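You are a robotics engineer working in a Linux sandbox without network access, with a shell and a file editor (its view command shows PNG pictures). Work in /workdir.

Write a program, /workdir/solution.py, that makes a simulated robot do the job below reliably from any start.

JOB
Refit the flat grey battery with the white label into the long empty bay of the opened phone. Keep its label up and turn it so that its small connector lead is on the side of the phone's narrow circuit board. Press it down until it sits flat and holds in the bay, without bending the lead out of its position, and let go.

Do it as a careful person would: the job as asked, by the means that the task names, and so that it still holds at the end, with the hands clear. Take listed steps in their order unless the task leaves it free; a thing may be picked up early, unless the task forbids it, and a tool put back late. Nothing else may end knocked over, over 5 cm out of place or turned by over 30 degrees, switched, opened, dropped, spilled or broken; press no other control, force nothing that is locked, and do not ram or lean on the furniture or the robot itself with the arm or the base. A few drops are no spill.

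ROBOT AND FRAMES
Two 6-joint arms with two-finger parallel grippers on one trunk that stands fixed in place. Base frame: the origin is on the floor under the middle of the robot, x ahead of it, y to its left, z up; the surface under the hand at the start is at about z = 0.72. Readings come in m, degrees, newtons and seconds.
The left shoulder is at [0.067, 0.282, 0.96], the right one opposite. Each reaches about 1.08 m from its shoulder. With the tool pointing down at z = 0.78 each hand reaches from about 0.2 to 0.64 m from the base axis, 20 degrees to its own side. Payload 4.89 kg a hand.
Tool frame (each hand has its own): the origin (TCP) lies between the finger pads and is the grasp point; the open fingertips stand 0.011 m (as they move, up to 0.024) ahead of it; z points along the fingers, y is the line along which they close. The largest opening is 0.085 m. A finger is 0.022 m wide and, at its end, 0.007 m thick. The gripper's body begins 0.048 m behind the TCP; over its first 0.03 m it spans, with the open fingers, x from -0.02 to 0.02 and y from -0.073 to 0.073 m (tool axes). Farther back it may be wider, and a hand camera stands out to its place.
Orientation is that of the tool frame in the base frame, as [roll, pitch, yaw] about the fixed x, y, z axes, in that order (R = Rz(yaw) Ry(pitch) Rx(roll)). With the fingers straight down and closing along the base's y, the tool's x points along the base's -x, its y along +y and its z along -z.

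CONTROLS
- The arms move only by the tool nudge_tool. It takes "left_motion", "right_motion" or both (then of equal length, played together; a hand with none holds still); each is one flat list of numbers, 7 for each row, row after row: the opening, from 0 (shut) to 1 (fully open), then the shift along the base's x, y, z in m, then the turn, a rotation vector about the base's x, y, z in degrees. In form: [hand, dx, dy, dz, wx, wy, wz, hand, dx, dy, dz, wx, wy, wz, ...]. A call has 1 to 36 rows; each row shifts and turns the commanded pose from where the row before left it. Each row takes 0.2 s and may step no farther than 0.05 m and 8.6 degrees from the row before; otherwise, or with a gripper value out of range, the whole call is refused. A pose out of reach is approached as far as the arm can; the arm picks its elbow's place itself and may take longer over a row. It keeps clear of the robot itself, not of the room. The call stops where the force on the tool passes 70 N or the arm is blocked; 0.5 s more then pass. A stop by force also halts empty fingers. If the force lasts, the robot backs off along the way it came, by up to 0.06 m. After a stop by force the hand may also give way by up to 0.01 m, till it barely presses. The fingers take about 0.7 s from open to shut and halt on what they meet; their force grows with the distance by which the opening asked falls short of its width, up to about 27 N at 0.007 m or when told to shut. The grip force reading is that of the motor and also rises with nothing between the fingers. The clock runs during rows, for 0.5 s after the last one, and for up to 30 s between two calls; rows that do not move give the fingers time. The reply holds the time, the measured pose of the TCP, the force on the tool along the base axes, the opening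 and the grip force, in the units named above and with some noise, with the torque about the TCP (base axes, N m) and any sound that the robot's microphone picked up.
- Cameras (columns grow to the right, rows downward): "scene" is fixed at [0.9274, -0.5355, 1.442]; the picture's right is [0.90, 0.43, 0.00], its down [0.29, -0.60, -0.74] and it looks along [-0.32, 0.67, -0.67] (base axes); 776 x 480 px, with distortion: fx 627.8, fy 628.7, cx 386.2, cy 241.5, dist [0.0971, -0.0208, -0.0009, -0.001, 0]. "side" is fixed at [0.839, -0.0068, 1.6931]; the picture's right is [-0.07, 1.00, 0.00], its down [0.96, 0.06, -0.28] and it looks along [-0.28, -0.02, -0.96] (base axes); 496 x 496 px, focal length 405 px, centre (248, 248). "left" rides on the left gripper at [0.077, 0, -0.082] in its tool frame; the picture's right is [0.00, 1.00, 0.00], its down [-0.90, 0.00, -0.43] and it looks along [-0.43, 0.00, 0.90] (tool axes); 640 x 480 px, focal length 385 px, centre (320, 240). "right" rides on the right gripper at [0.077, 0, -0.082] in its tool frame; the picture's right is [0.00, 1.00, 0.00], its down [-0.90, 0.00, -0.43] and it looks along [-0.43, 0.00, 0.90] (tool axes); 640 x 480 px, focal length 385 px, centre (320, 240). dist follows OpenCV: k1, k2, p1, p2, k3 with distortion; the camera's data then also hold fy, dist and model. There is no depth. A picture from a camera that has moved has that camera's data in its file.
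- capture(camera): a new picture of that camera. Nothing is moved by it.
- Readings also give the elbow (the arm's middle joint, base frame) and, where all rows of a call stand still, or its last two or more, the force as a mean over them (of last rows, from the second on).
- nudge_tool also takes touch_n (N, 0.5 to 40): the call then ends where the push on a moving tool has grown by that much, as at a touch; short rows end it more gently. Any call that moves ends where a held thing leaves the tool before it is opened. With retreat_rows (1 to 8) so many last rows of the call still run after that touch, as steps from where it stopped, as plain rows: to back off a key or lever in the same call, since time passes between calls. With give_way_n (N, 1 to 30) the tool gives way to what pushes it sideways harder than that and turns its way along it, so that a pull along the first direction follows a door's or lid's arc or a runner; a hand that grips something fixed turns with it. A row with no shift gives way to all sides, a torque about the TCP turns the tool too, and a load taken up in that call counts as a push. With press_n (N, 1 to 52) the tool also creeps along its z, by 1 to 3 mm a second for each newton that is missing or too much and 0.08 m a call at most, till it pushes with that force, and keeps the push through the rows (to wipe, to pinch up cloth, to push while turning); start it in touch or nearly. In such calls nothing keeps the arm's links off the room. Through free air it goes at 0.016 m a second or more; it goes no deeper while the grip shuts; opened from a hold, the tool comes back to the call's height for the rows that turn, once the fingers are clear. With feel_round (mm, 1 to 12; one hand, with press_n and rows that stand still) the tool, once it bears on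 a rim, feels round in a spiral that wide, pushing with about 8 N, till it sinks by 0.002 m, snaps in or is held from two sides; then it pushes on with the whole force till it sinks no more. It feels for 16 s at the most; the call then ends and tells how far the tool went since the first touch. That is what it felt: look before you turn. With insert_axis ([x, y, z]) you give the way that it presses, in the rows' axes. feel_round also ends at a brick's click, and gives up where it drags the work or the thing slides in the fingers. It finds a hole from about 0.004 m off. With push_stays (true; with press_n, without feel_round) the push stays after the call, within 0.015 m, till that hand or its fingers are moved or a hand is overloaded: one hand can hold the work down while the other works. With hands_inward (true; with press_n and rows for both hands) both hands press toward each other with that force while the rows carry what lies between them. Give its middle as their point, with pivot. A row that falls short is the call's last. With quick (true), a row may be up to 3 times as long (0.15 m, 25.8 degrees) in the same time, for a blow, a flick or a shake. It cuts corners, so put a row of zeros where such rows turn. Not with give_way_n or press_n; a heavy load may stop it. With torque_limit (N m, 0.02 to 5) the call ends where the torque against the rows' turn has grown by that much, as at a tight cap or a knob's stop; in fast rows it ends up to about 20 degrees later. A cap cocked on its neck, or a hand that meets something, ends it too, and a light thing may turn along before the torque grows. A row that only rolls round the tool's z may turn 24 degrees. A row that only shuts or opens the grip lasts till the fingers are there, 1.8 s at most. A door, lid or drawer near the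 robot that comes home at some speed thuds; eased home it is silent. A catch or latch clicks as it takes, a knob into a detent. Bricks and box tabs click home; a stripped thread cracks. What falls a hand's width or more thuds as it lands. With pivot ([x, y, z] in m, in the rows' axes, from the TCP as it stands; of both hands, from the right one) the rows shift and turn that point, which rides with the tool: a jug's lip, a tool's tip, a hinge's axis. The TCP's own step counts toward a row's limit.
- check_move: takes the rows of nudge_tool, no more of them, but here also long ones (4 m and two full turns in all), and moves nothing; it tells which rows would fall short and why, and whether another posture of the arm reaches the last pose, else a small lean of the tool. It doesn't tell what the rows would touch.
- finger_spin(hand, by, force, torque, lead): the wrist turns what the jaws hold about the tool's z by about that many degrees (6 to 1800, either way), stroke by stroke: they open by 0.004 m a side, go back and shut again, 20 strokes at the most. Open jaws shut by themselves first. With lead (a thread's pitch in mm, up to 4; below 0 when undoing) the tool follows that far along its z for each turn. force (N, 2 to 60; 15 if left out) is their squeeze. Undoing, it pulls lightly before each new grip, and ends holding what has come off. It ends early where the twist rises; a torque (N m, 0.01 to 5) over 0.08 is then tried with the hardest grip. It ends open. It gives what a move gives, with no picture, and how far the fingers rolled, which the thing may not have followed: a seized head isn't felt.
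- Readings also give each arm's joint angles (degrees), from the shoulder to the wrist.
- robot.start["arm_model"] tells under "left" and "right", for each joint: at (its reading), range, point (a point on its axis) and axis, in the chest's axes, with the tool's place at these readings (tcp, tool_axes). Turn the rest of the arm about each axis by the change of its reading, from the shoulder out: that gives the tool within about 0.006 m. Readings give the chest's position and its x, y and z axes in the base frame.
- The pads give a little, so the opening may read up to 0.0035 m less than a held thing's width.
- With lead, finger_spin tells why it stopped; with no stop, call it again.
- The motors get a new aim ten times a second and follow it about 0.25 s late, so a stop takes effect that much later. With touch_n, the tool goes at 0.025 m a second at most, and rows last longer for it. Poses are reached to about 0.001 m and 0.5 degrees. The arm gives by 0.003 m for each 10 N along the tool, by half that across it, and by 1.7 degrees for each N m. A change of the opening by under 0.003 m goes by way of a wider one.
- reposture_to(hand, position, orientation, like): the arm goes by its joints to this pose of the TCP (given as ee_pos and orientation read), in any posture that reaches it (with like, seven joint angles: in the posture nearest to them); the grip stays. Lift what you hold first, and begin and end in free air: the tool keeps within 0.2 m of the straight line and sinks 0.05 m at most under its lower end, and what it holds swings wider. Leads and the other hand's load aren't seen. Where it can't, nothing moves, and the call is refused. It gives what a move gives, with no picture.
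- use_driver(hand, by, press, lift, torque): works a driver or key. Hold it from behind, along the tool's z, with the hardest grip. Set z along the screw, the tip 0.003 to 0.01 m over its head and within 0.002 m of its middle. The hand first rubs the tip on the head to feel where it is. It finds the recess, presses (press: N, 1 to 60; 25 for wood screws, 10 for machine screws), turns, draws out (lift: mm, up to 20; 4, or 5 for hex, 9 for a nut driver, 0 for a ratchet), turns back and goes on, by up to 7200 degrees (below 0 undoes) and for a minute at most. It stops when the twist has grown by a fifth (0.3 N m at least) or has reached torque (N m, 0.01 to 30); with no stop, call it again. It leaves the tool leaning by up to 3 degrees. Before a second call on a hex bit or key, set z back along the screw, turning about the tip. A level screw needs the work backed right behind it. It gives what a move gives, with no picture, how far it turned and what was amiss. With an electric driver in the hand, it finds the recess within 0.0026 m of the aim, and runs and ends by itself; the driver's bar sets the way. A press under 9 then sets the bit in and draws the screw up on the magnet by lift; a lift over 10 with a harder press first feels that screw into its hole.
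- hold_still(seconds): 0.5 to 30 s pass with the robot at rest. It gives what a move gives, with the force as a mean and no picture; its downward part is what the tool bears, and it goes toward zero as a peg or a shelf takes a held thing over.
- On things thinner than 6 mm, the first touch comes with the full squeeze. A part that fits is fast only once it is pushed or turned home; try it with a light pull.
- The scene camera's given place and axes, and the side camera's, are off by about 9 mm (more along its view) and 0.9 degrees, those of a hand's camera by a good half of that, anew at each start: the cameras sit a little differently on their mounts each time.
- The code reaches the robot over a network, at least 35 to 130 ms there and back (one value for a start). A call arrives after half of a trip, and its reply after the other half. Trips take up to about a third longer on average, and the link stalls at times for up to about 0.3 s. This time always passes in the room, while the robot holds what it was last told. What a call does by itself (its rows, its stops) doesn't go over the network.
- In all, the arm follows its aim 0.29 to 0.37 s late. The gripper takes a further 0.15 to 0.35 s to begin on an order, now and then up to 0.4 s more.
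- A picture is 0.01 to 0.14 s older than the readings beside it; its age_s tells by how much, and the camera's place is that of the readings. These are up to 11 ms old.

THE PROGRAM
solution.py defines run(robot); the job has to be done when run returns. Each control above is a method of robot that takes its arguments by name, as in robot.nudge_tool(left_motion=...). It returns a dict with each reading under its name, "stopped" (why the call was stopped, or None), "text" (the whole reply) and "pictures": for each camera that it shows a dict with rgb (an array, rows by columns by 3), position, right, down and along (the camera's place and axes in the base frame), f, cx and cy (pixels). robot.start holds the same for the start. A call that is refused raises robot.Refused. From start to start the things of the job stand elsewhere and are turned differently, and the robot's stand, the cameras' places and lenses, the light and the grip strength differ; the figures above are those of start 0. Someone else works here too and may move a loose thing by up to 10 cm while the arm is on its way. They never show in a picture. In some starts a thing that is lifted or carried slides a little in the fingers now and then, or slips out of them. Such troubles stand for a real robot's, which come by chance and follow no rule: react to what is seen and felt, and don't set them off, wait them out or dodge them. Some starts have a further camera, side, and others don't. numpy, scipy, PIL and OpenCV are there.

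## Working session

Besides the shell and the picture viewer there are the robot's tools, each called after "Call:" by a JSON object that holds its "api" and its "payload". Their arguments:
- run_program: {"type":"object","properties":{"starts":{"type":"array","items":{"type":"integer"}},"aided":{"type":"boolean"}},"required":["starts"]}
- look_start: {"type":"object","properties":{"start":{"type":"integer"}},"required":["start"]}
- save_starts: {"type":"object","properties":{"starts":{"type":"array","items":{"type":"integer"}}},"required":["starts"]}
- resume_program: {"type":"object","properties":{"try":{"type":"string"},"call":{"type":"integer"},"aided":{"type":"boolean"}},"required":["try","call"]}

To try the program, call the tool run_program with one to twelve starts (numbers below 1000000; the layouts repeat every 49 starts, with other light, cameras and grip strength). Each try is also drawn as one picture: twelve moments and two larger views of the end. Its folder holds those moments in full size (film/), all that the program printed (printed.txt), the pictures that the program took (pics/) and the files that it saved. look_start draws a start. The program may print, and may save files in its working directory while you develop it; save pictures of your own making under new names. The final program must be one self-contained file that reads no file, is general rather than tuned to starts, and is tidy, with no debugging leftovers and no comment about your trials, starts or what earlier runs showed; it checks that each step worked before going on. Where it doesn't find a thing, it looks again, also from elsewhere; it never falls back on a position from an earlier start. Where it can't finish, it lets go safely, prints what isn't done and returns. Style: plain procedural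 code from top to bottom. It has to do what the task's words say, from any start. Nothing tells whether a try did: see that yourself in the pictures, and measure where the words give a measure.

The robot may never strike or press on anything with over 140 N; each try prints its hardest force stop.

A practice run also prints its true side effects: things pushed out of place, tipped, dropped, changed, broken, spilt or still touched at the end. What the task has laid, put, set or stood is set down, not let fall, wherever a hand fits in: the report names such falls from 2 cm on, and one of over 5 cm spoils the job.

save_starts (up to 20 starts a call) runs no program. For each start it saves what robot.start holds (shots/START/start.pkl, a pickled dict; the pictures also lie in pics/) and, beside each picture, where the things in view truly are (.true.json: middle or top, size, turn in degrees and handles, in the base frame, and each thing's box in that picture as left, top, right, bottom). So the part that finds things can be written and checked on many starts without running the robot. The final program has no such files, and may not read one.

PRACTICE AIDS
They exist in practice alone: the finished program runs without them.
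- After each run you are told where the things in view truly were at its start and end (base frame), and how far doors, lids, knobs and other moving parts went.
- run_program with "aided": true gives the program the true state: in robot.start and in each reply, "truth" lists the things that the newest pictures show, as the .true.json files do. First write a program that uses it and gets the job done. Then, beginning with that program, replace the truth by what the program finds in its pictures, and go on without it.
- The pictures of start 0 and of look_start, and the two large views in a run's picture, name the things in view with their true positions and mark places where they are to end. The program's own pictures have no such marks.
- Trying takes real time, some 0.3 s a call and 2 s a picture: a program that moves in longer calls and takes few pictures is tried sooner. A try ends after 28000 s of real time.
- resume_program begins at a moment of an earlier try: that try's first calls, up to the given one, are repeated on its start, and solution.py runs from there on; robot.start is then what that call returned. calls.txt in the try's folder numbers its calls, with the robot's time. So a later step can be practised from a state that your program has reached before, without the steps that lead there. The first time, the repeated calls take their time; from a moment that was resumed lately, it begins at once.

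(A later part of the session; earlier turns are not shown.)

```bash
cd /workdir/runs; for s in 0 19 30 9; do echo == $s; grep -E "OBJ battery|OBJ phone|OBJ tooth|SLIDE|Setback|left the tool|LEAD" 029_start$s/trace.txt | cut -c1-150 | uniq; done
```

```text
== 0
   OBJ battery cover ([0.83, 0.134, 0.722], -14.0, 15)
   OBJ phone display ([0.827, 0.217, 0.792], 173.0, 114)
   OBJ toothpick pot ([0.809, -0.076, 0.752], 90.0, 0)
   SLIDE at [824.7  75.6 720. ] way [-32.7   0.6   0. ] twist 0.0
   OBJ battery cover ([0.823, 0.137, 0.72], -34.0, 0)
 56.0 d [ -1.2 -18.2 -14.2]  -> [808.   66.9 765.7] [-8.1, -89.0] F [-0.5, -0.7, -0.6] o 0.0393 stopped in row 4 (left hand): the held thing left the 
Setback: the battery slipped out of the fingers
   SLIDE at [811.2  75.6 720. ] way [-20.8  16.3   0. ] twist 0.0
115.4 d [  0.3 -18.  -13. ]  -> [808.5  70.6 764.2] [-9.6, -85.8] F [-0.3, -0.1, -0.2] o 0.039 stopped in row 4 (left hand): the held thing left the t
Setback: the battery slipped out of the fingers
   SLIDE at [809.3  75.5 719.9] way [-19.2  18.9   0. ] twist 0.0
172.5 d [-1.6 18.3 11.8]  -> [809.8  56.8 759. ] [10.1, -85.0] F [0.6, -0.6, -1.0] o 0.0393 stopped in row 1 (left hand): the held thing left the tool
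Setback: the battery slipped out of the fingers
   SLIDE at [813.2  77.  720.1] way [-24.3  19.1   0. ] twist 0.0
233.8 d [-110.8   16.4   -0.8]  -> [708.6  73.3 758.2] [9.9, -82.4] F [0.7, 0.0, 0.4] o 0.0388 stopped in row 6 (left hand): the held thing left the t
Setback: the battery slipped out of the fingers
   LEAD 5.0
   SLIDE at [717.1  73.9 720.1] way [-18.    4.8  -0. ] twist 0.0
   LEAD 5.0
289.2 d [1.7 1.9 0.8]  -> [704.7  70.6 758.7] [12.2, 155.0] F [-0.6, -0.2, 0.2] o 0.0394 stopped in row 12 (left hand): the held thing left the tool; 
Setback: the battery slipped out of the fingers
   LEAD 4.9
   LEAD 0.8
== 19
   OBJ battery cover ([0.774, 0.033, 0.723], -11.0, 16)
   OBJ phone display ([0.777, 0.118, 0.792], 173.0, 114)
   OBJ toothpick pot ([0.759, -0.176, 0.752], 90.0, 0)
   SLIDE at [775.  -26.1 716.2] way [-31.9  -0.7   0. ] twist 0.0
   OBJ battery cover ([0.76, 0.038, 0.72], -36.0, 0)
   OBJ battery cover ([0.76, 0.038, 0.72], -37.0, 0)
== 30
   OBJ battery cover ([0.742, 0.03, 0.724], -24.0, 24)
   OBJ phone display ([0.727, 0.117, 0.792], 173.0, 114)
   OBJ toothpick pot ([0.709, -0.176, 0.752], 90.0, 0)
   SLIDE at [712.7 -32.5 720.3] way [-32.5  -0.4  -0. ] twist 0.0
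   OBJ battery cover ([0.73, 0.035, 0.72], -53.0, 0)
 49.3 d [ 0.  0. 15.]  -> [687.4 -26.2 757.6] [9.7, -90.0] F [-0.3, -0.5, 0.5] o 0.0389 stopped in row 2 (left hand): the held thing left the tool; th
Setback: the battery slipped out of the fingers
Setback: the battery did not come up level
== 9
   OBJ phone display ([0.777, 0.167, 0.792], 173.0, 114)
   OBJ battery cover ([0.781, 0.075, 0.724], -8.0, 0)
   OBJ toothpick pot ([0.759, -0.126, 0.752], 90.0, 0)
   SLIDE at [766.   19.5 725.7] way [-33.4   0.1  -0. ] twist 0.0
   OBJ battery cover ([0.749, 0.075, 0.724], -8.0, 0)
   OBJ battery cover ([0.749, 0.075, 0.738], -3.0, 0)
 51.7 d [-0.2 18.3 13.2]  -> [748.8   4.5 759.7] [7.8, -89.5] F [-0.2, 0.3, 0.0] o 0.0392 stopped in row 3 (left hand): the held thing left the tool; 
Setback: the battery slipped out of the fingers
   OBJ battery cover ([0.756, 0.048, 0.724], -8.0, 0)
   SLIDE at [748.6  20.5 720.1] way [-16.3  18.3   0. ] twist 0.0
   OBJ battery cover ([0.74, 0.064, 0.724], -8.0, 0)
   OBJ battery cover ([0.738, 0.065, 0.739], -8.0, 0)
   OBJ battery cover ([0.756, 0.069, 0.72], -10.0, 0)
```

```bash
cd /workdir; ls; ls dev; wc -l dev/main.py; cat dev/main.py
```

```text
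dev
pics
runs
shots
solution.py
start0
aided1.py
ba.pkl
ba.py
cal005.npy
clear.py
cov.py
debug_tail.py
det.py
exp_cover.py
exp_drag.py
exp_grip.py
exp_head.py
inject_tail.py
kin.py
m1.png
m2.png
main.py
main_v1.py
main_v2.py
model_ba.py
mont.py
off.py
pr.sh
reach.py
rect.py
rect2.py
showlog.py
t1.py
t2.py
tab.py
tab2.py
vis.py
704 dev/main.py
"""Refit the battery into the opened phone, with the left arm and its hand camera.

The battery is freed of any small part that lies on it and brought to a free patch of the bench.
There it is gripped across its width, carried low to the phone, lined up with the bay by eye,
let go and pressed home with the shut fingertips. If it slips on the way, the job goes on from
where it is seen to lie.
Poses are pairs of a position and a rotation matrix in the base frame.
"""
import cv2
import numpy as np
from scipy.optimize import least_squares
from scipy.spatial.transform import Rotation

TABLE = 0.72
UP = np.array([0.0, 0.0, 1.0])

# Sizes in m. A thing's origin is the middle of its underside. The battery lies right in the
# phone when their axes agree: the lead and the circuit board are then both on the -y side.
LENGTH, WIDTH, THICKNESS = 0.117, 0.0465, 0.0036
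RIM = 0.007
SEAT = np.array([-0.0047, 0.0116, 0.001])  # the battery's place in the phone
LEAD = np.array([-0.027, -0.033, 0.0036])  # the lead's place on the battery
CORNERS = np.array([(-1, -1, 0), (1, -1, 0), (1, 1, 0), (-1, 1, 0)]) * (LENGTH / 2, WIDTH / 2, 0)

# Rectangles that show on each thing, in mm: x from, x to, y from, y to, height, and
# 1 if brighter or -1 if darker than what surrounds them.
BATTERY = [
    (-58.5, 58.5, -23.0, 23.0, 3.6, 1),    # body
    (-27.1, 50.5, -17.6, 17.6, 3.6, 1),    # label
    (-53.0, -36.8, -5.6, 5.6, 3.6, -1),    # contact frame
    (27.0, 44.8, -11.8, -3.7, 3.6, -1),    # bar code
]
PHONE = [
    (-77.2, 77.2, -36.9, 36.9, 6.4, -1),   # inside of the rim
    (-75.2, -66.1, 21.2, 31.1, 4.9, 1),    # speaker
    (-77.6, -67.1, -7.0, 7.2, 4.8, 1),     # port
    (-74.6, -70.9, -2.8, 2.9, 5.1, -1),    # window in the port
    (-65.7, -52.6, -35.9, -14.4, 4.6, 1),  # shield
    (-31.9, -28.5, -26.6, -20.3, 3.5, 1),  # socket for the lead
    (-21.9, -0.5, -34.7, -16.3, 4.4, 1),   # chips
    (0.9, 12.5, -34.9, -16.0, 4.5, 1),
    (13.6, 31.8, -34.7, -16.3, 4.4, 1),
    (36.2, 39.0, -31.1, -18.9, 3.2, 1),    # connectors
    (40.9, 43.7, -31.1, -18.9, 3.2, 1),
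    (45.7, 48.5, -31.1, -18.9, 3.2, 1),
    (61.2, 72.7, -31.6, -20.5, 5.1, 1),    # camera bracket
    (62.3, 72.6, -7.2, 11.2, 4.9, 1),      # antenna plate
]
FOUND = 0.5  # share of a thing's visible edges that must be matched, lengthwise and crosswise

TRAVEL = 0.015  # height of the carried battery over the bench
SLOPE = 29      # degrees at which a loose part slides off the battery

# Openings of the fingers in m.
WIDE, ASTRIDE, HOLDING, SHUT = 0.085, 0.056, 0.039, 0.0

# Places of the TCP, with the tool's tilt in degrees, from which the bench is searched.
LOOKOUTS = [((0.63, 0.02, 0.96), 0), ((0.72, 0.02, 0.92), 15), ((0.70, 0.11, 0.95), 15),
            ((0.70, -0.06, 0.95), 15), ((0.56, 0.10, 0.95), 0), ((0.78, 0.03, 0.93), 25)]
ATTEMPTS = 20


class Setback(Exception):
    """A step did not work; the job is taken up again with a new look at the bench."""


# ---------------------------------------------------------------- geometry

def turn(degrees, axis='z'):
    return Rotation.from_euler(axis, degrees, degrees=True).as_matrix()


def wrap(degrees):
    return (degrees + 180) % 360 - 180


def yaw_of(R):
    return np.degrees(np.arctan2(R[1, 0], R[0, 0]))


def slant_of(R):
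    return np.degrees(np.arccos(min(1.0, R[2, 2])))


def flat(vector):
    return vector * (1, 1, 0)


def tool_axes(heading, tilt):
    """Fingers down and leaning by tilt toward heading, with the camera behind them."""
    return turn(heading) @ turn(-tilt, 'y') @ np.diag([-1.0, 1.0, -1.0])


def finger_length(opening):
    """How far the fingertips stand ahead of the TCP; they swing forward as they shut."""
    return np.sqrt(0.0575 ** 2 - (opening / 2 - 0.0055) ** 2) - 0.033


def fingertip(R, opening):
    """From the TCP to the lowest part of the fingertips, which is their rear edge when the tool leans."""
    return R @ (0.011 if R[2, 0] < -0.05 else 0.0, 0.0, finger_length(opening))


def covers(pose, half_length, half_width, points):
    local = np.abs((points - pose[0]) @ pose[1])
    return (local[..., 0] < half_length) & (local[..., 1] < half_width)


def seat_of(phone):
    return phone[0] + phone[1] @ SEAT


def heading_at(phone):
    """Along the phone, away from the robot."""
    return (yaw_of(phone[1]) + 90) % 180 - 90


def misfit(battery, phone):
    """The level shift and the turn that bring the battery over its seat, and its worst corner's error."""
    shift = flat(seat_of(phone) - battery[0])
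    twist = wrap(yaw_of(phone[1]) - yaw_of(battery[1]))
    gaps = CORNERS @ turn(twist).T - CORNERS + shift @ phone[1]
    return shift, twist, np.abs(gaps[:, :2]).max()


def lies_near_bay(battery, phone):
    """Whether the battery lies on the phone so that a short slide brings it into the bay."""
    shift, twist, _ = misfit(battery, phone)
    return abs(shift @ phone[1][:, 0]) < 0.045 and abs(twist) < 25 and covers(phone, 0.08, 0.04, battery[0])


def lies_in_bay(battery, phone):
    error = misfit(battery, phone)[2]
    height = (battery[0] - phone[0]) @ phone[1][:, 2]
    is_down = height < 0.0032 and slant_of(phone[1].T @ battery[1]) < 1.0
    return error < (0.0025 if is_down else 0.0012)


# ---------------------------------------------------------------- seeing

def project(view, points):
    q = (points - view['position']) @ view['axes'].T
    return q[..., :2] / np.maximum(q[..., 2:], 1e-3) * view['f'] + view['centre']


def sample(image, pixels):
    pixels = pixels.astype(np.float32)
    return cv2.remap(image, pixels[..., 0], pixels[..., 1], cv2.INTER_LINEAR)


def edge_points(rectangles):
    """Points on the rectangles' edges, and at each the direction toward the brighter side."""
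    points, normals = [], []
    for x0, x1, y0, y1, z, sign in rectangles:
        corners = np.array([(x0, y0, z), (x1, y0, z), (x1, y1, z), (x0, y1, z)])
        for a, b in zip(corners, np.roll(corners, -1, axis=0)):
            length = np.linalg.norm(b - a)
            for share in np.linspace(0.15, 0.85, int(2 + 2 * np.sqrt(length))):
                points.append((a + share * (b - a)) / 1000)
                normals.append(sign * np.cross(UP, b - a) / length)
    return np.array(points), np.array(normals)


def slopes_from_above(view, origin, cells, step):
    """The brightness gradient on a level square grid, and which of its cells the picture shows."""
    ticks = (np.arange(2 * cells) - 0.5) * step / 2
    x, y = np.meshgrid(ticks, ticks)
    pixels = project(view, origin + np.dstack([x, y, np.zeros_like(x)]))
    shade = cv2.GaussianBlur(sample(view['shade'], pixels), (0, 0), 1.5)
    shown = cv2.erode(sample(view['clear'], pixels), np.ones((9, 9), np.uint8))
    slopes = np.dstack(np.gradient(shade)[::-1]) * shown[..., None]
    return cv2.resize(slopes, (cells, cells), interpolation=cv2.INTER_AREA), shown[::2, ::2] > 0


def rough_poses(view, edges, middle, radius, yaws, step=0.002):
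    """The best few level poses for a thing, by matching the directions of its edges."""
    points, normals = edges
    pad = int(np.linalg.norm(points, axis=1).max() / step) + 2
    cells = 2 * (int(radius / step) + pad) + 1
    matches = []
    for z in middle[2] + np.array([-0.008, 0.0, 0.008]):
        origin = np.r_[middle[:2] - cells // 2 * step, z]
        slopes, _ = slopes_from_above(view, origin + points[:, 2].mean() * UP, cells, step)
        directions = slopes / np.sqrt((slopes ** 2).sum(axis=2, keepdims=True) + 0.02 ** 2)
        for yaw in yaws:
            level = turn(yaw)[:2].T
            columns, rows = np.rint(points @ level / step).astype(int).T + pad
            template = np.zeros((2 * pad + 1, 2 * pad + 1, 2), np.float32)
            np.add.at(template, (rows, columns), normals @ level)
            _, score, _, at = cv2.minMaxLoc(cv2.matchTemplate(directions, template, cv2.TM_CCORR))
            matches.append((score, origin + np.r_[np.add(at, pad) * step, 0], yaw))
    kept = []
    for _, p, yaw in sorted(matches, key=lambda match: -match[0]):
        if len(kept) < 8 and all(np.linalg.norm(p - q) > 0.007 or abs(wrap(yaw - w)) > 10 for q, w in kept):
            kept.append((p, yaw))
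    return [(p, turn(yaw)) for p, yaw in kept]


def match_edges(view, points, normals, reach):
    """Search reach mm to both sides of each edge point for the edge in the picture.

    Gives the points' pixels, the search directions, the distances to the edges in pixels
    (nan where there is none) and which points are in plain sight.
    """
    pixels = project(view, points)
    along = project(view, points + 0.001 * np.cross(normals, UP)) - pixels
    across = along[:, ::-1] * (1, -1) / np.linalg.norm(along, axis=1, keepdims=True)
    per_mm = ((project(view, points + 0.001 * normals) - pixels) * across).sum(axis=1)
    across *= np.sign(per_mm)[:, None]
    shares = np.linspace(-1, 1, 33)
    steps = shares * reach * np.maximum(np.abs(per_mm), 1.5)[:, None]
    line = pixels[:, None] + steps[..., None] * across[:, None]
    rise = sample(view['shade'], line + across[:, None]) - sample(view['shade'], line - across[:, None])
    best = np.argmax(np.sqrt(np.maximum(rise, 0)) * (1 - 0.5 * shares ** 2), axis=1)[:, None]
    peak = np.take_along_axis(rise, best, axis=1)
    near = np.abs(steps - np.take_along_axis(steps, best, axis=1)) < 2
    weights = np.maximum(rise - 0.6 * peak, 0) * near + 1e-9
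    distances = (weights * steps).sum(axis=1) / weights.sum(axis=1)
    in_sight = sample(view['clear'], pixels[:, None])[:, 0] > 0
    is_edge = ((peak > 0.05) & (np.abs(shares[best]) < 1))[:, 0]
    return pixels, across, np.where(is_edge & in_sight, distances, np.nan), in_sight


def refine(view, edges, pose, slant):
    """Fit a rough pose to the picture; gives the share of edges matched and the pose."""
    points, normals = edges

    def posed(x):
        return pose[0] + x[:3] / 1000, Rotation.from_rotvec(x[3:], degrees=True).as_matrix() @ pose[1]

    def errors(x, points, targets, across, scale):
        p, R = posed(x)
        misses = ((project(view, p + points @ R.T) - targets) * across).sum(axis=1) / scale
        return np.r_[0.6 * np.sign(misses) * np.sqrt(np.log1p(misses ** 2)), x[2] / 8, x[3:5] / slant]

    x = np.zeros(6)
    for reach in (3.5, 2.5, 2.0, 1.5, 1.5, 1.5):
        p, R = posed(x)
        pixels, across, distances, in_sight = match_edges(view, p + points @ R.T, normals @ R.T, reach)
        use = np.isfinite(distances)
        if use.sum() < 30:
            return 0.0, pose
        targets = pixels[use] + distances[use, None] * across[use]
        x = least_squares(errors, x, args=(points[use], targets, across[use], reach / 2), max_nfev=8).x
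    matched = np.abs(np.nan_to_num(distances, nan=9)) < 1.2
    groups = normals[:, 0] == 0, normals[:, 1] == 0
    return min(matched[g].sum() / max(in_sight[g].sum(), 0.35 * g.sum()) for g in groups), posed(x)


def find(view, thing, near=None):
    """The pose of a thing, close to the pose near or anywhere on the bench; None if it is not seen."""
    edges = edge_points(thing)
    if near is None:
        ahead = view['axes'][2]
        middle = view['position'] + ahead * (TABLE - view['position'][2]) / ahead[2]
        poses = rough_poses(view, edges, middle, 0.25, np.arange(0, 360, 4))
    else:
        poses = [near] + rough_poses(view, edges, near[0], 0.03, yaw_of(near[1]) + np.arange(-15, 16, 3))
    slant = 4.0 if thing is BATTERY else 0.7
    score, pose = max((refine(view, edges, pose, slant) for pose in poses), key=lambda fit: fit[0])
    return pose if score > FOUND else None


def hide(view, points):
    """The view with the outline of some points marked as hidden."""
    outline = cv2.convexHull(project(view, points).astype(np.int32))
    return dict(view, clear=cv2.fillConvexPoly(view['clear'].copy(), outline, 0))


def hide_battery(view, battery):
    box = np.vstack([CORNERS, CORNERS + THICKNESS * UP]) * (1.01, 1.03, 1)
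    return hide(view, battery[0] + box @ battery[1].T)


def table_grid(view, xs, ys):
    """Points on the table, their brightness and whether the picture shows them; rows run along x."""
    x, y = np.meshgrid(xs, ys)
    points = np.dstack([x, y, np.full_like(x, TABLE)])
    pixels = project(view, points)
    shade = sample(cv2.GaussianBlur(view['shade'], (0, 0), 1.0), pixels)
    return points, shade, sample(view['clear'], pixels) > 0


def free_lane(view, battery, phone):
    """The y of a lane to the phone, midway between the things that lie on either side of it."""
    seat = seat_of(phone)
    ys = seat[1] + np.arange(-0.16, 0.16, 0.002)
    points, shade, shown = table_grid(view, seat[0] + np.arange(-0.07, 0.02, 0.002), ys)
    beside = shown & ~covers(phone, 0.09, 0.047, points) & ~covers(battery, 0.07, 0.045, points)
    surface = np.percentile(shade[beside], 70)
    taken = ys[(beside & (np.abs(shade - surface) > 0.6)).sum(axis=1) > 3]
    right = taken[taken < phone[0][1]].max(initial=ys[0])
    left = taken[taken > phone[0][1]].min(initial=ys[-1])
    room = min(0.08, (left - right) / 2)
    return min(max(seat[1], right + room), left - room)


def free_spot(view, battery, lane, step=0.002):
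    """The point of the lane with most plain bench round it, counting less to the sides, where the hand leans."""
    xs = view['position'][0] + np.arange(-0.1, 0.3, step)
    points, shade, shown = table_grid(view, xs, lane + np.arange(-70, 71) * step / 0.7)
    plain = shown & ((np.hypot(*np.gradient(shade)) < 0.05) | covers(battery, 0.075, 0.055, points))
    room = cv2.distanceTransform(plain.astype(np.uint8), cv2.DIST_L2, 5)[70] * step
    if room.max() < 0.05:
        return None
    return np.array([xs[room > room.max() - 0.004].mean(), lane, TABLE])


def look(arm):
    """A picture from the settled hand, with the camera's place corrected and the fingers marked as hidden."""
    note(arm, arm['robot'].hold_still(seconds=0.5))
    picture = arm['robot'].capture(camera='left')['pictures']['left']
    axes = np.array([picture['right'], picture['down'], picture['along']])
    grey = picture['rgb'].astype(np.float32).mean(axis=2)
    view = {'position': picture['position'] + arm['lens'] @ axes, 'axes': axes, 'f': picture['f'],
            'centre': np.array([picture['cx'], picture['cy']]),
            'shade': cv2.GaussianBlur(np.log(grey + 30), (0, 0), 0.7),
            'clear': np.pad(np.ones(np.subtract(grey.shape, 8), np.uint8), 4)}
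    opening = arm['reply']['left_opening']
    end = finger_length(opening)
    finger = np.array([(x, opening / 2 + y, end - z) for x in (-0.011, 0.011)
                       for y, z in ((0, 0), (0.008, 0), (0, 0.06), (0.035, 0.05))])
< truncated lines 363-389 >
...y is not where it should be')
    return view, battery


def look_at_bay(arm, battery, phone):
    """Both poses from one picture, so that the camera's errors cancel between them."""
    view, battery = look_for_battery(arm, battery)
    phone = find(hide_battery(view, battery), PHONE, phone)
    if phone is None:
        raise Setback('the phone is not where it should be')
    return battery, phone


# ---------------------------------------------------------------- moving

def note(arm, reply):
    arm['p'] = np.array(reply['left_ee_pos'])
    arm['R'] = Rotation.from_euler('xyz', reply['left_orientation'], degrees=True).as_matrix()
    arm['reply'] = reply


def rows_to(arm, p, R, step):
    shift = p - arm['p']
    rotation = Rotation.from_matrix(R @ arm['R'].T).as_rotvec(degrees=True)
    count = int(np.clip(np.ceil(max(np.linalg.norm(shift) / step, np.linalg.norm(rotation) / 6)), 1, 32))
    return [float(v) for v in (arm['opening'] / WIDE, *shift / count, *rotation / count)] * count


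def move(arm, p, R=None, step=0.025, **options):
    """Go straight to a pose of the TCP. With touch_n, tells whether something was touched on the way."""
    rows = rows_to(arm, np.asarray(p), arm['R'] if R is None else R, step)
    if 'press_n' in options:
        rows = [rows[0], 0, 0, 0, 0, 0, 0] * 4 + rows  # the push builds up before the hand sets off
    note(arm, arm['robot'].nudge_tool(left_motion=rows, **options))
    stopped = arm['reply']['stopped'] or ''
    if 'left the tool' in stopped:
        if arm['opening'] == HOLDING:
            raise Setback('the battery slipped out of the fingers')
    elif stopped and 'touch_n' not in options:
        raise Setback('the arm was stopped: ' + stopped)
    return bool(stopped)


def set_fingers(arm, opening):
    arm['opening'] = opening
    move(arm, arm['p'])


def rise(arm, height):
    move(arm, arm['p'] + height * UP, step=0.01)


def tips_to(arm, point, R, opening):
    arm['opening'] = opening
    move(arm, point - fingertip(R, opening), R)


def tips(arm):
    return arm['p'] + fingertip(arm['R'], arm['opening'])


def touch_down(arm, depth):
    """Sink until the fingertips meet something; gives its height."""
    if not move(arm, arm['p'] - depth * UP, step=0.001, touch_n=2.5):
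        raise Setback('the fingertips met nothing')
    return tips(arm)[2]


def slide(arm, point, way, R, twist=0.0):
    """Press lightly on a point of the battery with the shut fingertips, and shift and turn it."""
    tips_to(arm, flat(point) + (TABLE + 0.022) * UP, R, SHUT)
    touch_down(arm, 0.026)
    R = turn(twist) @ R
    step = max(0.002, np.linalg.norm(way) / 14)
    move(arm, tips(arm) + flat(way) - fingertip(R, SHUT), R, step, press_n=4)
    rise(arm, 0.015)


def tilt_to_reach(arm, point, heading, least):
    """The smallest tilt with which the fingertips reach a little past a point."""
    for tilt in sorted({least, 12, 14, 16, 18, 20, 22, 24}):
        R = tool_axes(heading, tilt)
        rows = rows_to(arm, point + (0.02, 0, 0.02) - fingertip(R, WIDTH), R, 0.05)
        if 'fall short' not in arm['robot'].check_move(left_motion=rows)['text']:
            return tilt
    return 26


def axes_at(arm, point, phone):
    """The tool's axes for work at a point of the phone."""
    return tool_axes(heading_at(phone), tilt_to_reach(arm, point, heading_at(phone), least=12))


def hold_offset(arm, battery):
    return arm['R'].T @ (battery[0] - arm['p']), arm['R'].T @ battery[1]


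def held_pose(arm, offset):
    return arm['p'] + arm['R'] @ offset[0], arm['R'] @ offset[1]


def carry(arm, offset, point, yaw, height, step=0.02, **options):
    """Bring the held battery over a point and turn it to yaw, at a height above its resting place."""
    R = turn(wrap(yaw - yaw_of(held_pose(arm, offset)[1]))) @ arm['R']
    return move(arm, flat(point - R @ offset[0]) + (arm['rest'][2] + height) * UP, R, step, **options)


def let_go(arm):
    """Set down what is held on its resting place, and lift the hand clear."""
    if arm['opening'] == HOLDING:
        if arm['reply']['left_opening'] > HOLDING + 0.004:
            x, y, z = arm['rest']
            rise(arm, max(0.0, z + TRAVEL - arm['p'][2]))
            move(arm, (arm['p'][0], y, arm['p'][2]))
            move(arm, (x, y, arm['p'][2]))
            move(arm, (x, y, z + 0.001), step=0.001, touch_n=2.5)
        set_fingers(arm, ASTRIDE)
    rise(arm, np.clip(0.96 - arm['p'][2], 0.0, 0.06))


# ---------------------------------------------------------------- the steps of the job

def survey(arm):
    """Find the battery, the phone and a free spot in line with it, from as many lookouts as it takes."""
    views, battery, phone = [], None, None
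    for place, tilt in LOOKOUTS:
        move(arm, place, tool_axes(0, tilt), step=0.035)
        if arm['opening'] != WIDE:
            set_fingers(arm, WIDE)
        view = look(arm)
        views.append(view)
        battery = find(view, BATTERY) or battery
        if tilt > 0:
            seen = find(hide_battery(view, battery) if battery else view, PHONE)
            if seen:
                phone, phone_view = seen, view
        if battery and phone:
            lane = free_lane(phone_view, battery, phone)
            for view in views:
                spot = free_spot(view, battery, lane)
                if spot is not None:
                    return battery, phone, spot
    missing = 'the battery' if battery is None else 'the phone' if phone is None else 'a free spot'
    raise Setback(missing + ' was not found')


def place_to_pick(battery, phone, spot):
    """The free spot; but a battery that needs no more turning is taken wherever the lane is clear of the phone."""
    if abs(misfit(battery, phone)[1]) > 15:
        return spot
    ahead = turn(heading_at(phone))[:, 0]
    room = ((phone[0] - spot) @ ahead - 0.148) / ahead[0]
    return spot + (max(0.0, min(battery[0][0] - spot[0], room)), 0, 0)


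def slide_to(arm, battery, spot):
    """Slide the battery to where the hand has room round it; gives the last view and its pose in it."""
    R = tool_axes(0, tilt_to_reach(arm, battery[0], 0, least=0))
    for _ in range(4):
        tips_to(arm, flat(battery[0]) + (TABLE + 0.06) * UP, R, SHUT)
        view, battery = look_for_battery(arm, battery)
        way = flat(spot - battery[0])
        if np.linalg.norm(way) < 0.015 and slant_of(battery[1]) < 2:
            return view, battery
        lengthwise = battery[1][:, 0]
        slide(arm, battery[0] + lengthwise * np.clip(way @ lengthwise, -0.04, 0.04), way, R)
        battery = spot, turn(yaw_of(battery[1]))
    raise Setback('the battery did not slide')


def pick_up(arm, sighting, heading, tilt):
    """Grip the battery across its middle and lift it a little; gives its pose in the tool's frame."""
    battery = sighting[1]

    def straddle(height):
        along = heading + (yaw_of(battery[1]) - heading + 90) % 180 - 90
        point = flat(battery[0]) + turn(along) @ (-0.004, 0, TABLE + height)
        tips_to(arm, point, tool_axes(along, tilt), ASTRIDE)

    straddle(0.05)
    view, battery = look_for_battery(arm, battery)
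    if not arm['calibrated']:
        battery = calibrate(arm, [sighting, (view, battery)])
    straddle(0.02)
    _, battery = look_for_battery(arm, battery)
    straddle(0.01)
    touch_down(arm, 0.016)
    rise(arm, 0.0012)  # the fingertips swing down as they shut
    set_fingers(arm, HOLDING)
    arm['rest'] = arm['p']
    if abs(arm['reply']['left_opening'] - 0.0475) > 0.0013:
        arm['calibrated'] = False
        raise Setback('the fingers did not get a good hold')
    arm['calibrated'] = True
    offset = hold_offset(arm, battery)
    rise(arm, TRAVEL)
    _, battery = look_for_battery(arm, held_pose(arm, offset))
    if battery[0][2] < TABLE + 0.01 or slant_of(battery[1]) > 4:
        raise Setback('the battery did not come up level')
    return hold_offset(arm, battery)


def shed_loose_parts(arm, battery, spot):
    """Tip the battery over the place where it lay and put it down on the spot; gives its pose there.

    A thin bright part on the bright battery hardly shows in a picture, and must not be carried off.
    """
    found = battery[0] if arm['found'] is None else arm['found']
    way = flat(spot - found)
    way *= 0.032 / max(0.032, np.linalg.norm(way))
    sighting = slide_to(arm, battery, found + way)
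    arm['found'] = found
    yaw = yaw_of(sighting[1][1])
    heading = (yaw + 45) % 180 - 45
    ahead, left, _ = turn(heading).T
    offset = pick_up(arm, sighting, heading, tilt_to_reach(arm, found, heading, least=10))
    carry(arm, offset, found + way / 2 - 0.02 * ahead, yaw, TRAVEL)
    p, R = arm['p'], arm['R']
    end = held_pose(arm, offset)[0] + ahead * LENGTH / 2
    tipping = Rotation.from_rotvec(left * SLOPE, degrees=True).as_matrix()
    move(arm, flat(end) + (TABLE + 0.003) * UP + tipping @ (p - end), tipping @ R, step=0.002)
    move(arm, p, R, step=0.004)
    arm['shed'] = True
    carry(arm, offset, spot, yaw, TRAVEL)
    arm['rest'] = flat(arm['p']) + arm['rest'][2] * UP
    let_go(arm)
    return spot, turn(yaw)


def lay_in(arm, offset, phone, lane):
    """Carry the battery low to the bay, line it up just over the rim and let go."""
    for point in (arm['p'][0], lane, 0), (seat_of(phone)[0] - 0.04, lane, 0), seat_of(phone):
        carry(arm, offset, point, yaw_of(phone[1]), TRAVEL)
    is_low = False
    for tries in range(10):
        battery, phone = look_at_bay(arm, held_pose(arm, offset), phone)
        offset = hold_offset(arm, battery)
        error = misfit(battery, phone)[2]
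        if slant_of(phone[1].T @ battery[1]) > 5:
            raise Setback('the battery has tipped in the fingers')
        if is_low and error < 0.0009 + 0.0001 * tries:
            set_fingers(arm, ASTRIDE - 0.002)
            rise(arm, 0.015)
            return (seat_of(phone), phone[1]), phone
        is_low = error < 0.006
        carry(arm, offset, seat_of(phone), yaw_of(phone[1]), RIM + 0.005 if is_low else TRAVEL)
        if is_low and carry(arm, offset, seat_of(phone), yaw_of(phone[1]), RIM + 0.001, 0.002, touch_n=2.5):
            rise(arm, 0.0016)
    raise Setback('the battery could not be lined up with the bay')


def bring_to_bay(arm, battery, phone, spot):
    """Take the battery from the bench and lay it into the bay; gives both poses."""
    tilt = tilt_to_reach(arm, seat_of(phone), heading_at(phone), least=12)
    sighting = slide_to(arm, battery, place_to_pick(battery, phone, spot))
    yaw = yaw_of(sighting[1][1])
    heading = wrap(yaw - yaw_of(phone[1]) + heading_at(phone))
    if abs(heading) > 135:
        offset = pick_up(arm, sighting, wrap(heading + 180), tilt)
        carry(arm, offset, spot, yaw - np.sign(heading) * 90, TRAVEL)
        raise Setback('the wrist cannot turn the battery round in one go')
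    return lay_in(arm, pick_up(arm, sighting, heading, tilt), phone, spot[1])


def ease_in(arm, battery, phone):
    """Look whether the battery lies in the bay; if not, slide its ends into line and then slide it in."""
    R = axes_at(arm, seat_of(phone), phone)
    ends = np.array([(0.035, 0, 0), (-0.035, 0, 0)])
    for _ in range(15):
        tips_to(arm, flat(battery[0]) + (TABLE + 0.028) * UP, R, ASTRIDE)
        battery, phone = look_at_bay(arm, battery, phone)
        if lies_in_bay(battery, phone):
            return battery, phone
        if not lies_near_bay(battery, phone):
            break
        arm['jostled'] = True
        shift, twist, _ = misfit(battery, phone)
        lengthwise, crosswise, _ = phone[1].T
        points = battery[0] + ends @ battery[1].T
        gaps = (seat_of(phone) - points) @ crosswise
        worst = np.argmax(np.abs(gaps))
        if abs(gaps[worst]) < min(0.002, abs(shift @ lengthwise)):
            point, way = battery[0], shift
        elif gaps[0] * gaps[1] > 0 and np.abs(gaps).min() > 0.004:
            point, way = battery[0], crosswise * gaps.mean()
        else:
            point, way = points[worst], crosswise * gaps[worst]
        slide(arm, point, way, axes_at(arm, point, phone), twist)
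        battery = battery[0] + way, battery[1]
    raise Setback('the battery does not lie in the bay')


def press_home(arm, battery, phone):
    """Press on the battery's middle until it snaps in, and feel that it stays down."""
    tips_to(arm, flat(battery[0]) + (TABLE + 0.016) * UP, arm['R'], SHUT)
    before = touch_down(arm, 0.018)
    for force in (20, 30):
        move(arm, arm['p'] - 0.025 * UP, step=0.001, touch_n=force)
        arm['seated'] = 'snap' in arm['reply']['text']
        if arm['seated']:
            break
    rise(arm, 0.005)
    arm['seated'] |= before - touch_down(arm, 0.012) > 0.0008
    rise(arm, 0.015)
    if not arm['seated']:
        raise Setback('the battery did not snap in')


def smooth_lead(arm, battery, phone):
    """Lay the lead flat with a light touch, in case a slip or a slide has lifted it."""
    point = battery[0] + battery[1] @ LEAD
    tips_to(arm, flat(point) + (TABLE + 0.02) * UP, axes_at(arm, point, phone), SHUT)
    touch_down(arm, 0.02)
    rise(arm, 0.015)


def check_seated(arm, battery, phone):
    tips_to(arm, flat(battery[0]) + (TABLE + 0.028) * UP, arm['R'], ASTRIDE)
    battery, phone = look_at_bay(arm, battery, phone)
    if misfit(battery, phone)[2] > 0.003 or slant_of(phone[1].T @ battery[1]) > 1.5:
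        arm['seated'] = False
        raise Setback('the battery does not sit flat in the bay')


def run(robot):
    arm = {'robot': robot, 'opening': WIDE, 'lens': np.zeros(3), 'found': None,
           'calibrated': False, 'shed': False, 'jostled': False, 'seated': False}
    note(arm, robot.nudge_tool(right_motion=[1, -0.025, 0, 0, 0, 0, 0] * 4))  # the idle hand makes room
    done = False
    for _ in range(ATTEMPTS):
        try:
            let_go(arm)
            battery, phone, spot = survey(arm)
            if not lies_near_bay(battery, phone):
                if not arm['shed']:
                    battery = shed_loose_parts(arm, battery, spot)
                battery, phone = bring_to_bay(arm, battery, phone, spot)
            battery, phone = ease_in(arm, battery, phone)
            if not arm['seated']:
                press_home(arm, battery, phone)
            if arm['jostled']:
                smooth_lead(arm, battery, phone)
            check_seated(arm, battery, phone)
            done = True
            break
        except (Setback, robot.Refused) as trouble:
            print('Setback:', trouble)
            arm['jostled'] |= arm['opening'] == HOLDING
    for _ in range(2):
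        try:
            let_go(arm)
            move(arm, LOOKOUTS[1][0], tool_axes(0, 10))
            break
        except (Setback, robot.Refused) as trouble:
            print('Setback:', trouble)
    print('Done: the battery sits in the bay.' if done else 'Not done: the battery is not seated in the bay.')
```

```bash
cd /workdir; cat dev/debug_tail.py; ls runs | tail -20
```

```text
# ================= debug wrapper (development only)
import pickle as _pk, time as _tm
np.set_printoptions(suppress=True, precision=1, linewidth=200)
_LOG = []; _TR = {}; _ARM = {}
_find, _refine, _note, _cal, _tilt, _look, _misfit, _spot = find, refine, note, calibrate, tilt_to_reach, look, misfit, free_spot
_S = []
def refine(*a):
    r = _refine(*a); _S.append(r); return r
def find(view, thing, near=None):
    _S.clear(); t0 = _tm.process_time()
    r = _find(view, thing, near)
    best = max(_S, key=lambda f: f[0]); p, R = best[1]
    other = max([f[0] for f in _S if np.linalg.norm(f[1][0] - p) > 0.01 or abs(wrap(yaw_of(f[1][1]) - yaw_of(R))) > 5] + [0])
    name = 'phone battery' if thing is BATTERY else 'opened phone'
    t = _TR.get(name); e = ''
    if t: e = 'err %s %.1f' % ((p - np.r_[t['centre'][:2], t['foot_top_z'][0]]) * 1000, wrap(yaw_of(R) - t['yaw']))
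    print('   #%d %s %.2f/%.2f %s yaw %.1f sl %.1f %s (%.1fs)' % (len(_LOG) - 1, 'B' if thing is BATTERY else 'P', best[0], other, p * 1000, yaw_of(R), slant_of(R), e, _tm.process_time() - t0))
    _LOG[-1]['finds'].append((name, near, best))
    return r
def calibrate(arm, s):
    r = _cal(arm, s); print('   lens', arm['lens'] * 1000); return r
def tilt_to_reach(*a, **k):
    r = _tilt(*a, **k); print('   tilt', r); return r
def free_spot(*a):
    r = _spot(*a); print('   spot', None if r is None else r * 1000); return r
def misfit(b, p):
    r = _misfit(b, p); print('   misfit', (r[0] @ p[1])[:2] * 1000, '%.2f deg, worst %.2f, dz %.1f, slant %.1f' % (r[1], r[2] * 1000, (p[1].T @ (b[0] - p[0]))[2] * 1000, slant_of(p[1].T @ b[1]))); return r
class _Proxy:
    def __init__(s, r): s.r = r; s.start = r.start; s.Refused = r.Refused
    def check_move(s, **k): return s.r.check_move(**k)
    def hold_still(s, **k): s.last = s.r.hold_still(**k); return s.last
    def nudge_tool(s, **k):
        r = s.r.nudge_tool(**k); m = np.array(k.get('left_motion') or k['right_motion']).reshape(-1, 7)
        ex = [l for l in r['text'].split('\n') if not l.startswith(('left', 'right', 'chest', 'time', 'stopped'))]
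        print('%5.1f d' % r['time_s'], m[:, 1:4].sum(0) * 1000, {a: b for a, b in k.items() if 'motion' not in a} or '', '->', np.array(r['left_ee_pos']) * 1000, r['left_orientation'][1:], 'F', r['left_force'], 'o', r['left_opening'], (r['stopped'] or '')[:62].replace('the force on the tool changed', 'TOUCH'), ex or '')
        return r
    def capture(s, **k):
        c = s.r.capture(**k); _TR.clear(); _TR.update({t['name']: t for t in c.get('truth', [])})
        if 'phone battery lead' in _TR and _TR['phone battery lead'].get('now'): print('   LEAD', _TR['phone battery lead']['now'])
        for n in ('battery cover', 'phone display', 'toothpick pot'):
            if n in _TR:
                k = (_TR[n]['centre'], _TR[n]['yaw'], _TR[n]['tilt'])
                if _ARM.get(n) != k: print('   OBJ', n, k)
                _ARM[n] = k
        _LOG.append(dict(c, r={a: b for a, b in s.last.items() if a != 'truth'}, finds=[], lens=_ARM['arm']['lens'].copy()))
        return c
def note(arm, r): _ARM['arm'] = arm; _note(arm, r)
_run = run
def run(robot):
    import sys, io
    out = sys.stdout; buf = io.StringIO(); sys.stdout = buf
    try: _run(_Proxy(robot))
    finally:
        sys.stdout = out; open('trace.txt', 'w').write(buf.getvalue()); _pk.dump(_LOG, open('log.pkl', 'wb'))
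        print('\n'.join(l for l in buf.getvalue().split('\n') if l.startswith(('Setback', 'Done', 'Not'))))
_lane = free_lane
def free_lane(*a):
    r = _lane(*a); print('   lane %.1f' % (r * 1000)); return r

_slide = slide
def slide(arm, point, way, R, twist=0.0):
    print('   SLIDE at', point * 1000, 'way', way * 1000, 'twist %.1f' % twist); _slide(arm, point, way, R, twist)
025_start48
026_start17
026_start39
026_start4
027_start17
027_start26
027_start39
027_start4
027_start48
028_start17
028_start19
028_start30
028_start39
028_start4
029_start0
029_start17
029_start19
029_start30
029_start47
029_start9
```

```bash
cd /workdir; sed -n 285,335p dev/main.py; for s in 0 19 30; do echo == $s; grep -E "OBJ|SLIDE|Setback|left the tool" runs/029_start$s/trace.txt | head -12; done
```

```text
    """The y of a lane to the phone, midway between the things that lie on either side of it."""
    seat = seat_of(phone)
    ys = seat[1] + np.arange(-0.16, 0.16, 0.002)
    points, shade, shown = table_grid(view, seat[0] + np.arange(-0.07, 0.02, 0.002), ys)
    beside = shown & ~covers(phone, 0.09, 0.047, points) & ~covers(battery, 0.07, 0.045, points)
    surface = np.percentile(shade[beside], 70)
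    taken = ys[(beside & (np.abs(shade - surface) > 0.6)).sum(axis=1) > 3]
    right = taken[taken < phone[0][1]].max(initial=ys[0])
    left = taken[taken > phone[0][1]].min(initial=ys[-1])
    room = min(0.08, (left - right) / 2)
    return min(max(seat[1], right + room), left - room)


def free_spot(view, battery, lane, step=0.002):
    """The point of the lane with most plain bench round it, counting less to the sides, where the hand leans."""
    xs = view['position'][0] + np.arange(-0.1, 0.3, step)
    points, shade, shown = table_grid(view, xs, lane + np.arange(-70, 71) * step / 0.7)
    plain = shown & ((np.hypot(*np.gradient(shade)) < 0.05) | covers(battery, 0.075, 0.055, points))
    room = cv2.distanceTransform(plain.astype(np.uint8), cv2.DIST_L2, 5)[70] * step
    if room.max() < 0.05:
        return None
    return np.array([xs[room > room.max() - 0.004].mean(), lane, TABLE])


def look(arm):
    """A picture from the settled hand, with the camera's place corrected and the fingers marked as hidden."""
    note(arm, arm['robot'].hold_still(seconds=0.5))
    picture = arm['robot'].capture(camera='left')['pictures']['left']
    axes = np.array([picture['right'], picture['down'], picture['along']])
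    grey = picture['rgb'].astype(np.float32).mean(axis=2)
    view = {'position': picture['position'] + arm['lens'] @ axes, 'axes': axes, 'f': picture['f'],
            'centre': np.array([picture['cx'], picture['cy']]),
            'shade': cv2.GaussianBlur(np.log(grey + 30), (0, 0), 0.7),
            'clear': np.pad(np.ones(np.subtract(grey.shape, 8), np.uint8), 4)}
    opening = arm['reply']['left_opening']
    end = finger_length(opening)
    finger = np.array([(x, opening / 2 + y, end - z) for x in (-0.011, 0.011)
                       for y, z in ((0, 0), (0.008, 0), (0, 0.06), (0.035, 0.05))])
    for side in (1, -1):
        view = hide(view, arm['p'] + (finger * (1, side, 1)) @ arm['R'].T)
    return view


def calibrate(arm, sightings):
    """Correct the camera's place on its mount from (view, pose) pairs of one thing lying on the table.

    All sightings must agree on one place at the table's height. Gives the corrected last pose.
    """
    rows, wanted = [np.eye(3, 5) * 0.1], [np.zeros(3)]
    for view, (p, _) in sightings:
        rows.append(np.c_[view['axes'].T, -np.eye(3, 2)])
== 0
   OBJ battery cover ([0.83, 0.134, 0.722], -14.0, 15)
   OBJ phone display ([0.827, 0.217, 0.792], 173.0, 114)
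   OBJ toothpick pot ([0.809, -0.076, 0.752], 90.0, 0)
   SLIDE at [824.7  75.6 720. ] way [-32.7   0.6   0. ] twist 0.0
   OBJ battery cover ([0.823, 0.137, 0.72], -34.0, 0)
 56.0 d [ -1.2 -18.2 -14.2]  -> [808.   66.9 765.7] [-8.1, -89.0] F [-0.5, -0.7, -0.6] o 0.0393 stopped in row 4 (left hand): the held thing left the tool; th 
Setback: the battery slipped out of the fingers
   SLIDE at [811.2  75.6 720. ] way [-20.8  16.3   0. ] twist 0.0
115.4 d [  0.3 -18.  -13. ]  -> [808.5  70.6 764.2] [-9.6, -85.8] F [-0.3, -0.1, -0.2] o 0.039 stopped in row 4 (left hand): the held thing left the tool; th 
Setback: the battery slipped out of the fingers
   SLIDE at [809.3  75.5 719.9] way [-19.2  18.9   0. ] twist 0.0
172.5 d [-1.6 18.3 11.8]  -> [809.8  56.8 759. ] [10.1, -85.0] F [0.6, -0.6, -1.0] o 0.0393 stopped in row 1 (left hand): the held thing left the tool; th 
== 19
   OBJ battery cover ([0.774, 0.033, 0.723], -11.0, 16)
   OBJ phone display ([0.777, 0.118, 0.792], 173.0, 114)
   OBJ toothpick pot ([0.759, -0.176, 0.752], 90.0, 0)
   SLIDE at [775.  -26.1 716.2] way [-31.9  -0.7   0. ] twist 0.0
   OBJ battery cover ([0.76, 0.038, 0.72], -36.0, 0)
   OBJ battery cover ([0.76, 0.038, 0.72], -37.0, 0)
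== 30
   OBJ battery cover ([0.742, 0.03, 0.724], -24.0, 24)
   OBJ phone display ([0.727, 0.117, 0.792], 173.0, 114)
   OBJ toothpick pot ([0.709, -0.176, 0.752], 90.0, 0)
   SLIDE at [712.7 -32.5 720.3] way [-32.5  -0.4  -0. ] twist 0.0
   OBJ battery cover ([0.73, 0.035, 0.72], -53.0, 0)
 49.3 d [ 0.  0. 15.]  -> [687.4 -26.2 757.6] [9.7, -90.0] F [-0.3, -0.5, 0.5] o 0.0389 stopped in row 2 (left hand): the held thing left the tool; th 
Setback: the battery slipped out of the fingers
Setback: the battery did not come up level
```

View /workdir/runs/029_start30/film.png

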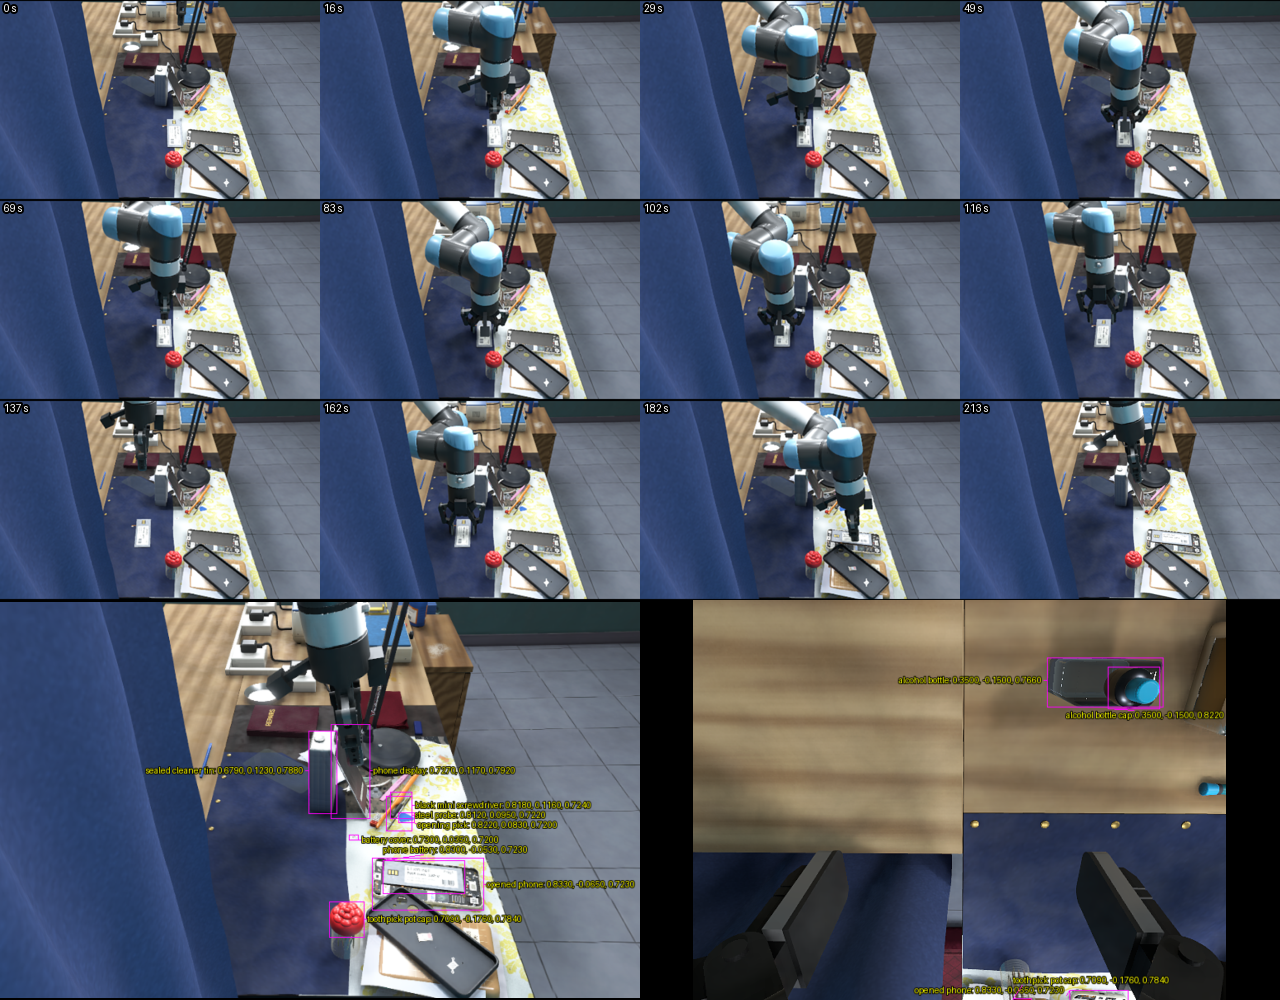

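```bash
cd /workdir; sed -n 328,362p dev/main.py
```

```text
def calibrate(arm, sightings):
    """Correct the camera's place on its mount from (view, pose) pairs of one thing lying on the table.

    All sightings must agree on one place at the table's height. Gives the corrected last pose.
    """
    rows, wanted = [np.eye(3, 5) * 0.1], [np.zeros(3)]
    for view, (p, _) in sightings:
        rows.append(np.c_[view['axes'].T, -np.eye(3, 2)])
        wanted.append(TABLE * UP - p)
    change = np.linalg.lstsq(np.vstack(rows), np.concatenate(wanted), rcond=None)[0][:3]
    if np.linalg.norm(arm['lens'] + change) > 0.03:
        raise Setback('the pictures do not agree on where things lie')
    arm['lens'] = arm['lens'] + change
    view, (p, R) = sightings[-1]
    return p + change @ view['axes'], R


def look_for_battery(arm, expected):
    view = look(arm)
    battery = find(view, BATTERY, expected)
    if battery is None:
        raise Setback('the battery is not where it should be')
    return view, battery


def look_at_bay(arm, battery, phone):
    """Both poses from one picture, so that the camera's errors cancel between them."""
    view, battery = look_for_battery(arm, battery)
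    phone = find(hide_battery(view, battery), PHONE, phone)
    if phone is None:
        raise Setback('the phone is not where it should be')
    return battery, phone


# ---------------------------------------------------------------- moving
```

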